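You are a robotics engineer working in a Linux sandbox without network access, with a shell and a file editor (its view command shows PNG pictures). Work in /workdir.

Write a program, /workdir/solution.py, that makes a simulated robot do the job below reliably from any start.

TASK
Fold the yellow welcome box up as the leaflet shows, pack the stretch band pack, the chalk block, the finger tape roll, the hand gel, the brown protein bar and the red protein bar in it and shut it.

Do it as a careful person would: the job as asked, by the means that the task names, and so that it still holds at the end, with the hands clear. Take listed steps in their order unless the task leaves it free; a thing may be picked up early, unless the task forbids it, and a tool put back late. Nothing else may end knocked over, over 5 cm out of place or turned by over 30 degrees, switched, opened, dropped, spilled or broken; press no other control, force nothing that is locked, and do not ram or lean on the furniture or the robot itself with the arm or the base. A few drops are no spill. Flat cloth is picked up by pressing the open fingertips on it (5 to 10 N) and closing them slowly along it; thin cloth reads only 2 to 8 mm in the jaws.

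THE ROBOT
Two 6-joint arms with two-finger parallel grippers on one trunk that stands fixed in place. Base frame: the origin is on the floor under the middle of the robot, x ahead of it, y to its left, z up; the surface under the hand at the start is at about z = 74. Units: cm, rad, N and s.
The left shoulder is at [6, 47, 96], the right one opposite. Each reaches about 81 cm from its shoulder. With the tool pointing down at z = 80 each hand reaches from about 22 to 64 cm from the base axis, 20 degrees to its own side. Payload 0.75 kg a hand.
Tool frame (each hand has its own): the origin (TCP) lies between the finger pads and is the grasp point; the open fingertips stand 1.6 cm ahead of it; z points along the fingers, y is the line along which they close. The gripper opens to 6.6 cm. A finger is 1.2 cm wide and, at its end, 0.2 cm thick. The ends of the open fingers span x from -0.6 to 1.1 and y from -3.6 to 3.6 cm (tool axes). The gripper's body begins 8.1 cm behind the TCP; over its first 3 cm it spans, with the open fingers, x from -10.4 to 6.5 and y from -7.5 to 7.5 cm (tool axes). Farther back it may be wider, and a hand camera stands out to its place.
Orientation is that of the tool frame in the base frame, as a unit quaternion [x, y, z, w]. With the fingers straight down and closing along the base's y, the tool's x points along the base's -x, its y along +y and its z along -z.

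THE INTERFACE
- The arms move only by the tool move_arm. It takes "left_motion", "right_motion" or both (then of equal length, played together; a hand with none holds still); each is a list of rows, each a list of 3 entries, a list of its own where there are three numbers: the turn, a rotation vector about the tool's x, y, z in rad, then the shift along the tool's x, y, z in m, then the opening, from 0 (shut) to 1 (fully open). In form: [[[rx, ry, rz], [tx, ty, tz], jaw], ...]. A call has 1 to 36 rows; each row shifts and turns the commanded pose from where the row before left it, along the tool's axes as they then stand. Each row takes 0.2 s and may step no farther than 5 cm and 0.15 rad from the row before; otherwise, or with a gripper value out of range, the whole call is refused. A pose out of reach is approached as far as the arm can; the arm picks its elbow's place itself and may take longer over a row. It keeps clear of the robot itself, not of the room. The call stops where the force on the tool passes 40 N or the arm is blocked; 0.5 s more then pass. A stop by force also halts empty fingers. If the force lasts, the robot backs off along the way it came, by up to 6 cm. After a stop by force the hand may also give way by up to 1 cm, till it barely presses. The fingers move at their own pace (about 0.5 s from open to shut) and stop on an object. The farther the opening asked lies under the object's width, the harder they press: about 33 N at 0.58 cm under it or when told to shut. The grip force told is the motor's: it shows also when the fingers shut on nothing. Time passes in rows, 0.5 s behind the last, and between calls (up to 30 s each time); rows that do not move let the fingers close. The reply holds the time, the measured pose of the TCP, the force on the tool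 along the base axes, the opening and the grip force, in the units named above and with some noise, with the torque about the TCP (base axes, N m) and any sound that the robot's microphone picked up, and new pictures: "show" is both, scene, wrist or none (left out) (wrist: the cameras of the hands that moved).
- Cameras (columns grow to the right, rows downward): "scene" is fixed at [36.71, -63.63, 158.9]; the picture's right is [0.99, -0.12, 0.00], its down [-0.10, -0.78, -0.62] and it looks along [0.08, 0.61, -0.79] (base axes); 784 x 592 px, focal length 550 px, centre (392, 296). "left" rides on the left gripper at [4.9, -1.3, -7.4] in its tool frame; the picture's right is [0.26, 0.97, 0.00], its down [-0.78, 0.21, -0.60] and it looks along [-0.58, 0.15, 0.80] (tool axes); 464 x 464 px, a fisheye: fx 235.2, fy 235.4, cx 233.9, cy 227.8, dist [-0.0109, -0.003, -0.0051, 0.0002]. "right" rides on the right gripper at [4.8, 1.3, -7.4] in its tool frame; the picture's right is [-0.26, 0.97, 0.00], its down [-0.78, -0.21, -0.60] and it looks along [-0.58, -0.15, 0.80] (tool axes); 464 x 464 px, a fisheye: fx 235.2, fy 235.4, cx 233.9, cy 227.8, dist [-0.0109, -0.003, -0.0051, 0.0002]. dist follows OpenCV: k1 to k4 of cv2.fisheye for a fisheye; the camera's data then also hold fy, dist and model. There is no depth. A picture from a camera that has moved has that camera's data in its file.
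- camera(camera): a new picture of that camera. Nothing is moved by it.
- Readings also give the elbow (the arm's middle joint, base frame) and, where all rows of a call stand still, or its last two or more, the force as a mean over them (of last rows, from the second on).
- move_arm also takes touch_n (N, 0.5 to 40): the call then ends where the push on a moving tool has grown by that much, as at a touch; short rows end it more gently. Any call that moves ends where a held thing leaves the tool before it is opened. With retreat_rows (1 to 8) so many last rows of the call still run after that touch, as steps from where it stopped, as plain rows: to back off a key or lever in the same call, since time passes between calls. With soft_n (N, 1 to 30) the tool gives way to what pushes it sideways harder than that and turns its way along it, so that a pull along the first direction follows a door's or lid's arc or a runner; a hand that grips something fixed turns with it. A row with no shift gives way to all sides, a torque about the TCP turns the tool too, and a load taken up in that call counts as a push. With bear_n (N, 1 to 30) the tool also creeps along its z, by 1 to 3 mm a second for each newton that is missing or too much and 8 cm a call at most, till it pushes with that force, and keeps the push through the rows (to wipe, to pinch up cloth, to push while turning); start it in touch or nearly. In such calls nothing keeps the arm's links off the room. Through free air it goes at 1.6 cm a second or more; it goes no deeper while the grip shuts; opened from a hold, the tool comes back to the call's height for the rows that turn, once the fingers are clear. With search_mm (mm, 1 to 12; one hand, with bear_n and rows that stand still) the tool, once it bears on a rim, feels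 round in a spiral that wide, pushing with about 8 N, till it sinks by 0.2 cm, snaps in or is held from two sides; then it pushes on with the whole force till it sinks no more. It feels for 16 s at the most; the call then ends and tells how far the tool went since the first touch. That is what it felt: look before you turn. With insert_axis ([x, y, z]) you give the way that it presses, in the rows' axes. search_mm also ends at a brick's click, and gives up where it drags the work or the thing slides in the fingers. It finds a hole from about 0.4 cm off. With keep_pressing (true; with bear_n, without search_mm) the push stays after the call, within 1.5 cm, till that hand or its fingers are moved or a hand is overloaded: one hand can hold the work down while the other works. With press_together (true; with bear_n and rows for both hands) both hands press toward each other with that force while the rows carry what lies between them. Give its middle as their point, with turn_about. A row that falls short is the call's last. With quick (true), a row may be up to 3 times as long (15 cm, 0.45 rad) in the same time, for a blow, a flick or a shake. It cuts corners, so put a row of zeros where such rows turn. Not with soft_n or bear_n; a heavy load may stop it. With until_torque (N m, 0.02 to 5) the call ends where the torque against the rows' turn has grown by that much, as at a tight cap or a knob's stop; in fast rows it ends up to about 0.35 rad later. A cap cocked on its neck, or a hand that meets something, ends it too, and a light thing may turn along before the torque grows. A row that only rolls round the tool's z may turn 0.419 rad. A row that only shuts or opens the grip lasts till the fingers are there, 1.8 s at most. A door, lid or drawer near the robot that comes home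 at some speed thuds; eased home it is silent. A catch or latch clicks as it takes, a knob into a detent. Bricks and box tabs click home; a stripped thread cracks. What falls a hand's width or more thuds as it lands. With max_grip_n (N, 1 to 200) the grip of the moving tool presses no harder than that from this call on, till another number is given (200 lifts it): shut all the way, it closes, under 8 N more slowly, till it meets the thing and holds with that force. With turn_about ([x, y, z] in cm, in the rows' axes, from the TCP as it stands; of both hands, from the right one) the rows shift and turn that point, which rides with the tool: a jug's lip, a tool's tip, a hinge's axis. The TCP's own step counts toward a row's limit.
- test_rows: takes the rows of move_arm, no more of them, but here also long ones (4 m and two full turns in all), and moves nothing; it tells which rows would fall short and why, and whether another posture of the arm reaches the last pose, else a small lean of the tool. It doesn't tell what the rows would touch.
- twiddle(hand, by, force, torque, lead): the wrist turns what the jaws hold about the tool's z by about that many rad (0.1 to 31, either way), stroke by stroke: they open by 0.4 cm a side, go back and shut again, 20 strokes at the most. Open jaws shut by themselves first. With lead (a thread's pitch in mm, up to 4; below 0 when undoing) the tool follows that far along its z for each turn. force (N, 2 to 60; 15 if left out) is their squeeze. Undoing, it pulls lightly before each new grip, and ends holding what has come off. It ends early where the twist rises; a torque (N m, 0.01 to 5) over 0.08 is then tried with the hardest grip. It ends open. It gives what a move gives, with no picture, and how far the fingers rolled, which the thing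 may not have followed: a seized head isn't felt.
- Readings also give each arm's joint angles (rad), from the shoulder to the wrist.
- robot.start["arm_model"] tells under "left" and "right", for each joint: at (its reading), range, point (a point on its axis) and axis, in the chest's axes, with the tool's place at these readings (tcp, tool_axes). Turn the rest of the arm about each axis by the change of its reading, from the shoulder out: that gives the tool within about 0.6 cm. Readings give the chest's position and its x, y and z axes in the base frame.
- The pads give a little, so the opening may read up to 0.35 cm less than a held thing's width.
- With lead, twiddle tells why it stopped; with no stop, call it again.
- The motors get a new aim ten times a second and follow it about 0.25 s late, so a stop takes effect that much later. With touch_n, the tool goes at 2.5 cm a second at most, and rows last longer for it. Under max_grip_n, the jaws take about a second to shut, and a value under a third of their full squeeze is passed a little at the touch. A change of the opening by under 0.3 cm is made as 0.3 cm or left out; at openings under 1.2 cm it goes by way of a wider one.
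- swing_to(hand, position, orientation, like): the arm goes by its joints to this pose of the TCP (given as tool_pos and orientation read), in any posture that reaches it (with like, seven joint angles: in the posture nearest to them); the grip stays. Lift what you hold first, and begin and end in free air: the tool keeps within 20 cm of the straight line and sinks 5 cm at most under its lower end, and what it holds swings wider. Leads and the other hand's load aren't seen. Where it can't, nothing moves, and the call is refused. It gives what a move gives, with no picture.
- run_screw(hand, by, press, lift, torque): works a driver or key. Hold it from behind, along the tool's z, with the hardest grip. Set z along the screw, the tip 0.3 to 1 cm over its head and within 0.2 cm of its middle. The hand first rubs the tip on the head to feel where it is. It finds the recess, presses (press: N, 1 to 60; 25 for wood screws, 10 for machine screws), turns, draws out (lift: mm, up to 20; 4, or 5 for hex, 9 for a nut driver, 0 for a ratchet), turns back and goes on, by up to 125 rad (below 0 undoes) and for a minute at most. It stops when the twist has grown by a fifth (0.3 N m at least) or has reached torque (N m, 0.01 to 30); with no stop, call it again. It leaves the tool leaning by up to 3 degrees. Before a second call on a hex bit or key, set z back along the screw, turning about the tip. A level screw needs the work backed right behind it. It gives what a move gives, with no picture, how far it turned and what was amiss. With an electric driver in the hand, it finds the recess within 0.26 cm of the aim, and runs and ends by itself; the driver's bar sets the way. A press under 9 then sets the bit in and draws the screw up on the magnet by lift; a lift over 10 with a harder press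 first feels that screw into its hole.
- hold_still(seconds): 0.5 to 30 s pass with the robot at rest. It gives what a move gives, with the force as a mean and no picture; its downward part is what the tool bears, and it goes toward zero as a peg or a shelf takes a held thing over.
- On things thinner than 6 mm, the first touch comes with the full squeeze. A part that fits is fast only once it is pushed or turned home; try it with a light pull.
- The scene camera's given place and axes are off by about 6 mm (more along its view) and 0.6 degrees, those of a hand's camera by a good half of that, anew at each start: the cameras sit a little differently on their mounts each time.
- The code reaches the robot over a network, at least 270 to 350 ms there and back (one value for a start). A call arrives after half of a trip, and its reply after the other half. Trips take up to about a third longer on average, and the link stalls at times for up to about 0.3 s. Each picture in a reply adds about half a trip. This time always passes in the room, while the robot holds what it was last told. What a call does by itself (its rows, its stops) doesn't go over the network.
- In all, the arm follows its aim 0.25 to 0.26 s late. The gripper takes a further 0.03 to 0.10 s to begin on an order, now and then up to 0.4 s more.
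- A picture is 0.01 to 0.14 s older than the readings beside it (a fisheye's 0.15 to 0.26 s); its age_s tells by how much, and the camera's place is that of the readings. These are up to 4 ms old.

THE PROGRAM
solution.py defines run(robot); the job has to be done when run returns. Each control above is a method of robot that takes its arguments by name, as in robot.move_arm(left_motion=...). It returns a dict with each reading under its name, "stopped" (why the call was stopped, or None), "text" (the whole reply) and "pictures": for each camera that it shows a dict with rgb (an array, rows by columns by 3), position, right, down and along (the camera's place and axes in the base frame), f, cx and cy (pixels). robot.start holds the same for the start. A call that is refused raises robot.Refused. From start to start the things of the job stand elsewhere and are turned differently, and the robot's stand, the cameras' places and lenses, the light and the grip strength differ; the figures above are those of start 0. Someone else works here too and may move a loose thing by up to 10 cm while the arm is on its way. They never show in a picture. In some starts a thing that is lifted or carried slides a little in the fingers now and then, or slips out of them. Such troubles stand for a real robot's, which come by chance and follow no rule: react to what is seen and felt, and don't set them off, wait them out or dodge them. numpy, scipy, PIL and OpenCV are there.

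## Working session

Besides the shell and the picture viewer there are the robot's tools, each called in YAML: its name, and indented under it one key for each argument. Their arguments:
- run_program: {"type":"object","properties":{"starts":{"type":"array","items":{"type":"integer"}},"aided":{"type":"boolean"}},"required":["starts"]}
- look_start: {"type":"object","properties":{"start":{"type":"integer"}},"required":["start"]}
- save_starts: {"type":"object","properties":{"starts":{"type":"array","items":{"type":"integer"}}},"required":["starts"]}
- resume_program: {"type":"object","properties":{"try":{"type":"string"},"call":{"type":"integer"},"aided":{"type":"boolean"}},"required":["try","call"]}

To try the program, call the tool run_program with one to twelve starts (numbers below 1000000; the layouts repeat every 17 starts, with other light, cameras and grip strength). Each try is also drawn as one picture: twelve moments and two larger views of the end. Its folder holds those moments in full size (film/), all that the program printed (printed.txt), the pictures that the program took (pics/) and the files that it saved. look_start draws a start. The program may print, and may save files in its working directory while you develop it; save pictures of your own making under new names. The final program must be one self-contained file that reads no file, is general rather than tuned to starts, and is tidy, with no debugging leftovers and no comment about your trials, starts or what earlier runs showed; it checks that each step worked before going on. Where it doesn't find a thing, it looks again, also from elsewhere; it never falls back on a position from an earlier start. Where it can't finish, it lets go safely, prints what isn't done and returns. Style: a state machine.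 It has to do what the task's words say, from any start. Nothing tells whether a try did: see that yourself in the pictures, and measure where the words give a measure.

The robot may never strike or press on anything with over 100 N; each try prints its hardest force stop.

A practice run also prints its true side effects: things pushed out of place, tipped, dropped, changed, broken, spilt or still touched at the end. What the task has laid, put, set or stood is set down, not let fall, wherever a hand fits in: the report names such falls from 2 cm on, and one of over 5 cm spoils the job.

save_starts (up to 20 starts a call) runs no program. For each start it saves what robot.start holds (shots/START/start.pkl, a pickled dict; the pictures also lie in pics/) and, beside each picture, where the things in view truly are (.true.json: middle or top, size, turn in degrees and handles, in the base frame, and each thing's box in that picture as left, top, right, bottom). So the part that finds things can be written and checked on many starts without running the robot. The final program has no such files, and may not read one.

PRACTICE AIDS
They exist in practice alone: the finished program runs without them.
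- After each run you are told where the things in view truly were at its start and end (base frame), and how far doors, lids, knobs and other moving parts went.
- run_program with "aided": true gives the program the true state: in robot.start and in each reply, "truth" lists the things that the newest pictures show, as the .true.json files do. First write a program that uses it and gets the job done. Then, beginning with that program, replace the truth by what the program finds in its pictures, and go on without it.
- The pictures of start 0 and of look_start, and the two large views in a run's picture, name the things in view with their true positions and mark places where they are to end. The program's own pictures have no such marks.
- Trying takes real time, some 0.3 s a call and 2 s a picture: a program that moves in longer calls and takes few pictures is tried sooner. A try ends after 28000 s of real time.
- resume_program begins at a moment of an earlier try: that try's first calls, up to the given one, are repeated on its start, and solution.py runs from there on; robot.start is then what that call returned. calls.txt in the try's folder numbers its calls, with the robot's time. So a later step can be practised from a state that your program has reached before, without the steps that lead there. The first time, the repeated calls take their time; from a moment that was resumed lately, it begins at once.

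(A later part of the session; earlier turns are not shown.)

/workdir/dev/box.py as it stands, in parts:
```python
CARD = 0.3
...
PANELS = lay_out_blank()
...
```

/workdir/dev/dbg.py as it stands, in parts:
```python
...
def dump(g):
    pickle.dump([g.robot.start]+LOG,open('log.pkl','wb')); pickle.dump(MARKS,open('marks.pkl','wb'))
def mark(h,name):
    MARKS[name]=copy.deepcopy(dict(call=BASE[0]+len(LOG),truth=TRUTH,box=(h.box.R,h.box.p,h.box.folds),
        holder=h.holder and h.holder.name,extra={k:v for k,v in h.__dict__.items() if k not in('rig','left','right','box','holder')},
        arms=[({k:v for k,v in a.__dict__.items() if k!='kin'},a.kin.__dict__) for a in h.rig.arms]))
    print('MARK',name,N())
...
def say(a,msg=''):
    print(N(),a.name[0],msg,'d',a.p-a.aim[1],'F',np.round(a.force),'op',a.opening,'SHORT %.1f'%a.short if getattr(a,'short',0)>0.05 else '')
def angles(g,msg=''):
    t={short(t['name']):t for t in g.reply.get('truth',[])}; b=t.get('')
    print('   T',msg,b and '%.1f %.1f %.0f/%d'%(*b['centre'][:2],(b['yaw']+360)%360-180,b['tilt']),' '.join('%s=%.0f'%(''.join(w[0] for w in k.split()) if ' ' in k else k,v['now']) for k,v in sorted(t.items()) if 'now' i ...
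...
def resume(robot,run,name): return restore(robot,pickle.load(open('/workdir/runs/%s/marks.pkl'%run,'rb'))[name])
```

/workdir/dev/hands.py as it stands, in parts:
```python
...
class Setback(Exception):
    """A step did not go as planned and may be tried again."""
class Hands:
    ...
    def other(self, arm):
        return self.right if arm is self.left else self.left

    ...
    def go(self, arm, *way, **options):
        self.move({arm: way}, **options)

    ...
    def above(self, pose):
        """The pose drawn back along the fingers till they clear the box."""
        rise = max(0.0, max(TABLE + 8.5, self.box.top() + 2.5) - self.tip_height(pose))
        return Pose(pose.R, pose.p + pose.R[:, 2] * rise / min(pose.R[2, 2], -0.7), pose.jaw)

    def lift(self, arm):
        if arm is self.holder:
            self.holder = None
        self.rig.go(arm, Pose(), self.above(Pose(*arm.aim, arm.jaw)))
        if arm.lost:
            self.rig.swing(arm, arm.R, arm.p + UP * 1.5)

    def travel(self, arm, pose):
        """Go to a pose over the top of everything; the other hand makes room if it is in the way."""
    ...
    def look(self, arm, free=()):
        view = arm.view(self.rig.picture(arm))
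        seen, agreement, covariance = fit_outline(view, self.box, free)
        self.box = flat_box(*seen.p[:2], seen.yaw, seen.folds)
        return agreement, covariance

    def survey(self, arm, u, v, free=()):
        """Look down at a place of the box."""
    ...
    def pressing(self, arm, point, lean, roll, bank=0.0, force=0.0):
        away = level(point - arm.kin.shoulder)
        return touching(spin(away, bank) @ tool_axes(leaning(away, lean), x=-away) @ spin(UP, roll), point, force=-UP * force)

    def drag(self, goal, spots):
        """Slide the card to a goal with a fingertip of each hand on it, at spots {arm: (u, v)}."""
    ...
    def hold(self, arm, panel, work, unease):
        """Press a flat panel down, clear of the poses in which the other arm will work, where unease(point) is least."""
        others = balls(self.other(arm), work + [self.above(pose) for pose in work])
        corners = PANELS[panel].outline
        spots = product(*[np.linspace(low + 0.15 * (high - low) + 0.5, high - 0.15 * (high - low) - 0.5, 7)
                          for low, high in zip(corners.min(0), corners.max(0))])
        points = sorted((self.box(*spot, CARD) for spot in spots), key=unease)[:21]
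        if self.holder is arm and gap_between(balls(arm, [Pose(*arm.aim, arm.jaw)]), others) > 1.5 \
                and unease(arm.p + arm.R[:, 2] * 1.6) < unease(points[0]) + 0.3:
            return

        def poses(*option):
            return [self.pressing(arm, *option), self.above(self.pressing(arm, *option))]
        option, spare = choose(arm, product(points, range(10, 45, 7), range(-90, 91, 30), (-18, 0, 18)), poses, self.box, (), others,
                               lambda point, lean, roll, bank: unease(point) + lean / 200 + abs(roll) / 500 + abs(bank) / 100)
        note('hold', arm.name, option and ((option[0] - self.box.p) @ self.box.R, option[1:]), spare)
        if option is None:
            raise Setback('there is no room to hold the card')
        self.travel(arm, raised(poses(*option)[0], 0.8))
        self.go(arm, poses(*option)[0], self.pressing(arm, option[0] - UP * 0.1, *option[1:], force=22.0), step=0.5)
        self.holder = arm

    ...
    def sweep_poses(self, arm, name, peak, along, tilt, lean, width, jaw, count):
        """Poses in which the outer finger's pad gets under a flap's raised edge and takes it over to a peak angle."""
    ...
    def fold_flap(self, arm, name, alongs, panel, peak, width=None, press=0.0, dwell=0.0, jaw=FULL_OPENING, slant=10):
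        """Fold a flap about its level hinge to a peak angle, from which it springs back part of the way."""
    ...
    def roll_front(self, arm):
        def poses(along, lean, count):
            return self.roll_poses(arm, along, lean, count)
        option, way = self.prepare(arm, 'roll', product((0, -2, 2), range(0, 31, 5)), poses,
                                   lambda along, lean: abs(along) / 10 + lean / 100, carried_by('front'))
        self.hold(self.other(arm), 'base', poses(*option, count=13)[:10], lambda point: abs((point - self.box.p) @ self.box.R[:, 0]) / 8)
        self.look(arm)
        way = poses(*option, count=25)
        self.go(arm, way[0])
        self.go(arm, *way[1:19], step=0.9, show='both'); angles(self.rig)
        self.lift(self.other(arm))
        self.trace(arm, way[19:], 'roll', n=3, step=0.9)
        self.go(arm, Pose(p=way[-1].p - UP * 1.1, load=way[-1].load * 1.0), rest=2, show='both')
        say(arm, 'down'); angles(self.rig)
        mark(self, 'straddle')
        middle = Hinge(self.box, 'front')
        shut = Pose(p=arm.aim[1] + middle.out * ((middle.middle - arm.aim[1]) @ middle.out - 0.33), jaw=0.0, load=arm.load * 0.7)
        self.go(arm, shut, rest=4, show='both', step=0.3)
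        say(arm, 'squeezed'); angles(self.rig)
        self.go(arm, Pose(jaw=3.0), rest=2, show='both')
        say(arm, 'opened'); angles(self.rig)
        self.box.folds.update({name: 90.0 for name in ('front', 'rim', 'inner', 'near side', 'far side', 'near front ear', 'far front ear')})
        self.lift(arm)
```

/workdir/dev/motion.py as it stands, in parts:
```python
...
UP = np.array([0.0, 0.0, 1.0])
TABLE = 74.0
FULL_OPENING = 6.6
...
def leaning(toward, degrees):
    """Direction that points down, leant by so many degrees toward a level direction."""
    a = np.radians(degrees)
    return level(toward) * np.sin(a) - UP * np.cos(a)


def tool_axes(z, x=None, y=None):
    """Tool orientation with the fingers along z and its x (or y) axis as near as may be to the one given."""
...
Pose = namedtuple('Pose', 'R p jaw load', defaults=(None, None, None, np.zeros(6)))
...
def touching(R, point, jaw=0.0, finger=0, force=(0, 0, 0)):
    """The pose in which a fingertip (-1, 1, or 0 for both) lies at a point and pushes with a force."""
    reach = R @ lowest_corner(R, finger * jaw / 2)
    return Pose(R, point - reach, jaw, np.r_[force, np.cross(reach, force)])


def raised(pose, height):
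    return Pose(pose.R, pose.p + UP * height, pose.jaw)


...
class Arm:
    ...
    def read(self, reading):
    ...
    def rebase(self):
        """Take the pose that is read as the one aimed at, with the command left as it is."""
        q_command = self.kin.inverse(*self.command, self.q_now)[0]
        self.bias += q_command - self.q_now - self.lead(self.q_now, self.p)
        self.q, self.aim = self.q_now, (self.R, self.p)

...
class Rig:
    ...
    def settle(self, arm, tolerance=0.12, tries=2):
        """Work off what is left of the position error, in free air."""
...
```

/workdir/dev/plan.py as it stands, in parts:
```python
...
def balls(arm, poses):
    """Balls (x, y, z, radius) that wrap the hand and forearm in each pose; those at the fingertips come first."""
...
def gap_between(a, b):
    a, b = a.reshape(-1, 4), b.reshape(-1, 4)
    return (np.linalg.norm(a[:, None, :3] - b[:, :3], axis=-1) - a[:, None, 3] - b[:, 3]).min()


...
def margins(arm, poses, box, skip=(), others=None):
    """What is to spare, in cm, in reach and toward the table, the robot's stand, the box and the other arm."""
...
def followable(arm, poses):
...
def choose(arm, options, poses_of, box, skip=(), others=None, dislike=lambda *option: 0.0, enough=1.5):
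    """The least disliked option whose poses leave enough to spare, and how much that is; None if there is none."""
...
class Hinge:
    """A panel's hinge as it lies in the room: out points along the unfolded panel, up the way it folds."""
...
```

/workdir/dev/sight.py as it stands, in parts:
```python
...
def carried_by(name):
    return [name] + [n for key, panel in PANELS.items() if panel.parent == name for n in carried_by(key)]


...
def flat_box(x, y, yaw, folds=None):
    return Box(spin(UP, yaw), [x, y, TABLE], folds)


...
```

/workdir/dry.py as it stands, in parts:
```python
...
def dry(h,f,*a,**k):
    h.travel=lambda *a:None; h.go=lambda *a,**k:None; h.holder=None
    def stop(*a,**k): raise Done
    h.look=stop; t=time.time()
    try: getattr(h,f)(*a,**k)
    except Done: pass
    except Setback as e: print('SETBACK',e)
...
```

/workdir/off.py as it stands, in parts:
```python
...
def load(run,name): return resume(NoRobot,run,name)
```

```bash
cd /workdir && python3 - <<'E'
s=open('dev/hands.py').read()
old=s[s.index("        self.go(arm, Pose(p=way[-1].p - UP * 1.1"):]
new='''        self.squeeze_front(arm)

    def squeeze_front(self, arm):
        """With the jaws astride the front wall: bring the inner wall upright and draw its tabs into their slots."""
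        hinge = Hinge(self.box, 'front')
        arm.rebase()
        tip = arm.p + arm.R[:, 2] * 1.6
        p = arm.p + hinge.out * ((hinge.middle - tip) @ hinge.out - 0.33) + UP * (TABLE + 1.4 - tip[2])
        self.go(arm, Pose(p=p, jaw=0.0), rest=4, step=0.3, show='wrist')
        say(arm, 'squeezed'); angles(self.rig)
        arm.rebase()
        self.rig.go(arm, Pose(load=np.r_[-UP * 30, 0, 0, 0]), rest=2, show='wrist')
        say(arm, 'drawn'); angles(self.rig)
        self.rig.go(arm, Pose(), Pose(jaw=FULL_OPENING), rest=1)
        self.box.folds.update({name: 90.0 for name in ('front', 'rim', 'inner', 'near side', 'far side', 'near front ear', 'far front ear')})
        self.lift(arm)

    def press_rim(self, arm):
        def poses(lean, force=0.0):
            R = tool_axes(leaning(-self.box.R[:, 1], lean), x=self.box.R[:, 1])
            return [touching(R, self.box(0, 8.05, 5.85), force=-UP * force)]
        option, _ = choose(arm, product(range(0, 30, 5)), poses, self.box, carried_by('front'), dislike=lambda lean: lean / 10)
        if option is None:
            raise Setback('the rim is out of reach')
        self.travel(arm, raised(poses(*option)[0], 0.9))
        self.look(arm)
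        self.go(arm, raised(poses(*option)[0], 0.8))
        self.rig.settle(arm)
        self.rig.go(arm, *poses(*option), *poses(*option, force=22.0), step=0.5, rest=1)
        self.lift(arm)
'''
open('dev/hands.py','w').write(s.replace(old,new))
E
cat > dev/e9.py <<'E'
def place(h,x,y,yaw,spots):
    L,R=h.rig.arms
    for _ in range(3):
        if np.linalg.norm(h.box.p[:2]-[x,y])<1.2 and abs(h.box.yaw-yaw)<4: break
        h.drag(flat_box(x,y,yaw,h.box.folds),spots); h.survey(R,0,-18)
def run(robot):
    h=resume(robot,'038_start0','seated'); g=h.rig; L,R=g.arms
    try:
        place(h,41.5,6,0,{L:(0,1),R:(0,-24)}); mark(h,'placed')
        h.fold_flap(R,'far wing',[1.3,0],'lid',160,dwell=10); h.look(R); mark(h,'far wing')
    finally: dump(g)
E
./mk.sh motion.py box.py sight.py plan.py hands.py dbg.py e9.py; cat dry.py; cat t1.py; cat off.py
```

```text
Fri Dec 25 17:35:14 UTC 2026
exec(open('/workdir/off.py').read())
class Done(Exception): pass
def dry(h,f,*a,**k):
    h.travel=lambda *a:None; h.go=lambda *a,**k:None; h.holder=None
    def stop(*a,**k): raise Done
    h.look=stop; t=time.time()
    try: getattr(h,f)(*a,**k)
    except Done: pass
    except Setback as e: print('SETBACK',e)
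import time
exec(open('/workdir/dry.py').read())
h=load('018_start0','placed'); L,R=h.rig.arms
dry(h,'fold_flap',R,'far side',[3,5,0],'base',143); h.box.folds['far side']=85
dry(h,'fold_flap',L,'near side',[3,5,0],'base',143)
h=load('027_start0','moved'); L,R=h.rig.arms
for A,n in ((R,'far back ear'),(R,'near back ear'),(L,'far front ear'),(L,'near front ear')):
    dry(h,'turn_ear',A,n,150); h.box.folds[n]=89
dry(h,'fold_flap',L,'rim',[0,2,-2],'front',55,width=6.0,jaw=3.2,slant=20)
h.box.folds['front']=8
dry(h,'fold_flap',L,'front',[0,2,-2],'base',90,width=11.2,slant=20)
h.box.folds.update(front=35,rim=22)
dry(h,'roll_front',L)
# offline: load the built solution and a marked state, without a robot
import sys
exec(open('/workdir/solution.py').read())
class NoRobot: start={}
def load(run,name): return resume(NoRobot,run,name)
```

```bash
cd /workdir && cat > t1.py <<'E'
exec(open('/workdir/dry.py').read())
h=load('038_start0','seated'); L,R=h.rig.arms
h.box=flat_box(41.5,6,0,h.box.folds)
print(Hinge(h.box,'far wing').axis,Hinge(h.box,'near wing').axis,Hinge(h.box,'tuck').axis)
dry(h,'fold_flap',R,'far wing',[1.0,0],'lid',160); h.box.folds['far wing']=95
dry(h,'fold_flap',R,'near wing',[-1.0,0],'lid',160); h.box.folds['near wing']=95
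dry(h,'fold_flap',R,'tuck',[0,3,-3],'lid',160)
E
python3 t1.py
```

```text
[ 0. -1. -0.] [0. 1. 0.] [-1.  0.  0.]
#206 far wing right (1.0, 10, 20) 1.63
#206 hold left (array([ -6.65, -22.32,   0.3 ]), (38, 30, 0)) 1.48
#206 near wing right None -inf
SETBACK the near wing is out of reach
#206 tuck right (0, 10, 0) 3.13
#206 hold left (array([  0.  , -17.11,   0.3 ]), (31, -30, 0)) -0.29
```

```bash
cd /workdir && sed -i 's/range(10, 45, 7), range(-90, 91, 30)/range(10, 53, 7), range(-90, 91, 30)/' dev/hands.py && ./mk.sh motion.py box.py sight.py plan.py hands.py dbg.py e9.py && cat > t1.py <<'E'
exec(open('/workdir/dry.py').read())
h=load('038_start0','seated'); L,R=h.rig.arms
f=dict(h.box.folds)
for x,y,yaw in ((43,6,0),(44.5,6,0),(46,6,0),(42,6,8),(47,5,-8)):
    print(x,y,yaw)
    h.box=flat_box(x,y,yaw,f)
    dry(h,'fold_flap',R,'far wing',[-1.0,0],'lid',160); h.box.folds['far wing']=95
    print(margins(R,h.sweep_poses(R,'near wing',160,1,10,10,4.67,6.6,5),h.box,['near wing']))
    dry(h,'fold_flap',R,'near wing',[1.0,0],'lid',160); h.box.folds['near wing']=95
    dry(h,'fold_flap',R,'tuck',[4,2,0],'lid',160)
E
python3 t1.py
```

```text
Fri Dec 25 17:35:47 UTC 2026
43 6 0
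#206 far wing right (-1.0, 10, 35) 1.69
#206 hold left (array([ -4.43, -20.58,   0.3 ]), (38, 60, 0)) 1.58
[12.75  3.24  0.54 24.12  6.06   inf]
#206 near wing right (1.0, 10, 0) 0.54
#206 hold left None -inf
SETBACK there is no room to hold the card
#206 tuck right (4, 10, 0) 3.13
#206 hold left (array([ -4.43, -17.11,   0.3 ]), (31, -30, 0)) -0.49
44.5 6 0
#206 far wing right (0, 10, 40) 1.28
#206 hold left (array([ -6.65, -22.32,   0.3 ]), (45, -30, 18)) 1.54
[12.    3.24  2.03 22.62  6.06   inf]
#206 near wing right (1.0, 10, 0) 2.04
#206 hold left None -inf
SETBACK there is no room to hold the card
#206 tuck right (4, 10, 0) 3.13
#206 hold left (array([ -4.43, -17.11,   0.3 ]), (31, -30, 0)) -0.44
46 6 0
#206 far wing right None -inf
SETBACK the far wing is out of reach
[11.23  3.24  3.53 21.12  6.06   inf]
#206 near wing right (1.0, 10, 0) 3.15
#206 hold left None -inf
SETBACK there is no room to hold the card
#206 tuck right (4, 10, 0) 3.13
#206 hold left (array([ -4.43, -17.11,   0.3 ]), (38, -30, 0)) -0.32
42 6 8
#206 far wing right None -inf
SETBACK the far wing is out of reach
[11.93  3.24  2.82 22.15  6.06   inf]
#206 near wing right (1.0, 10, 0) 2.64
#206 hold left None -inf
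SETBACK there is no room to hold the card
#206 tuck right (4, 10, 0) 3.13
#206 hold left (array([ -4.43, -17.11,   0.3 ]), (31, 60, -18)) -0.44
47 5 -8
#206 far wing right (-1.0, 10, 25) 1.63
#206 hold left (array([ -6.65, -20.58,   0.3 ]), (38, 0, 0)) 1.76
[12.23  3.24  1.64 23.08  6.06   inf]
#206 near wing right (1.0, 10, 0) 1.83
#206 hold left None -inf
SETBACK there is no room to hold the card
#206 tuck right (4, 10, 0) 3.13
#206 hold left (array([ -4.43, -17.11,   0.3 ]), (31, -30, 0)) -0.26
```

```bash
cd /workdir && cat > t1.py <<'E'
exec(open('/workdir/dry.py').read())
h=load('038_start0','seated'); L,R=h.rig.arms
f=dict(h.box.folds)
def holders(arm,us,vs):
    out=[]
    for u,v,lean,roll,bank in product(us,vs,range(17,53,7),range(-90,91,30),(-18,0,18)):
        p=h.pressing(arm,h.box(u,v,CARD),lean,roll,bank); ps=[p,h.above(p)]
        m=margins(arm,ps,h.box).min()
        if m>0 and followable(arm,ps): out.append(((u,v,lean,roll,bank),m,balls(arm,ps).reshape(-1,4)))
    return out
def joint(arm,name,along,us,vs):
    H=holders(h.other(arm),us,vs); res=[]
    for tilt,lean in product((10,20),range(0,46,5)):
        w=h.sweep_poses(arm,name,160,along,tilt,lean,PANELS[name].width,6.6,6)
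        m=margins(arm,w,h.box,[name]).min()
        if m<-0.5 or not followable(arm,w) or not H: continue
        B=balls(arm,w+[h.above(p) for p in w])
        best=max((min(hm,gap_between(hb,B)-1.5),o) for o,hm,hb in H)
        res.append((round(min(m,best[0]),1),round(m,1),(tilt,lean),best[1]))
    print('  ',name,arm.name,len(H),sorted(res,reverse=True)[:2])
for x,y,yaw in ((42,6,0),(44.5,6,0),(47,5,-10)):
    print(x,y,yaw)
    h.box=flat_box(x,y,yaw,f)
    joint(R,'far wing',-1,(-6,-3,0),(-21,))
    joint(R,'near wing',1,(0,3,6),(-21,))
    joint(L,'near wing',1,(0,3,6),(-21,))
    h.box.folds['near wing']=95;h.box.folds['far wing']=95
    joint(R,'tuck',4,(-4,),(-17.5,-19,-21))
    h.box.folds['near wing']=0;h.box.folds['far wing']=0
    joint(R,'tuck',5,(-5,),(-17.5,-19,-21))
E
time python3 t1.py
```

```text
42 6 0
   far wing right 46 [(np.float64(1.8), np.float64(2.5), (10, 40), (-6, -21, 38, 60, 0)), (np.float64(1.8), np.float64(2.3), (10, 35), (-6, -21, 38, 60, 0))]
   near wing right 4 [(np.float64(-1.1), np.float64(-0.2), (10, 35), (0, -21, 52, 30, -18)), (np.float64(-2.0), np.float64(-0.3), (10, 30), (0, -21, 52, -30, 18))]
   near wing left 241 [(np.float64(-0.1), np.float64(-0.1), (10, 40), (6, -21, 17, 30, 18)), (np.float64(-0.2), np.float64(-0.2), (10, 35), (6, -21, 17, 30, 18))]
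   tuck right 37 [(np.float64(0.6), np.float64(2.7), (20, 5), (-4, -17.5, 31, -30, 0)), (np.float64(0.6), np.float64(2.7), (20, 0), (-4, -17.5, 31, -30, 0))]
   tuck right 56 [(np.float64(0.4), np.float64(2.7), (20, 10), (-5, -17.5, 31, 60, 0)), (np.float64(0.4), np.float64(2.7), (20, 5), (-5, -17.5, 31, 60, 0))]
44.5 6 0
   far wing right 23 [(np.float64(1.2), np.float64(1.2), (10, 45), (-6, -21, 45, 0, 18))]
   near wing right 0 []
   near wing left 248 [(np.float64(0.8), np.float64(0.8), (20, 35), (6, -21, 17, 30, 18)), (np.float64(0.6), np.float64(0.6), (10, 45), (6, -21, 17, 30, 18))]
   tuck right 13 [(np.float64(0.7), np.float64(2.7), (20, 5), (-4, -17.5, 31, -30, 0)), (np.float64(0.7), np.float64(2.7), (20, 0), (-4, -17.5, 31, -30, 0))]
   tuck right 26 [(np.float64(0.5), np.float64(2.7), (20, 5), (-5, -17.5, 31, -30, 0)), (np.float64(0.5), np.float64(2.7), (20, 0), (-5, -17.5, 31, -30, 0))]
47 5 -10
   far wing right 43 [(np.float64(1.9), np.float64(2.9), (10, 30), (-6, -21, 38, -90, 18)), (np.float64(1.9), np.float64(2.7), (10, 35), (-6, -21, 38, -90, 18))]
   near wing right 0 []
   near wing left 243 [(np.float64(0.9), np.float64(0.9), (20, 35), (6, -21, 17, 30, 18)), (np.float64(0.6), np.float64(0.6), (20, 45), (6, -21, 17, 30, 18))]
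   tuck right 23 [(np.float64(0.4), np.float64(2.7), (20, 5), (-4, -17.5, 31, 60, 0)), (np.float64(0.4), np.float64(2.7), (20, 0), (-4, -17.5, 31, 60, 0))]
   tuck right 59 [(np.float64(0.6), np.float64(2.7), (20, 0), (-5, -19, 52, 0, 18)), (np.float64(0.3), np.float64(2.7), (20, 5), (-5, -19, 52, 0, 18))]
real	0m13.149s
user	0m13.204s
sys	0m0.048s
```

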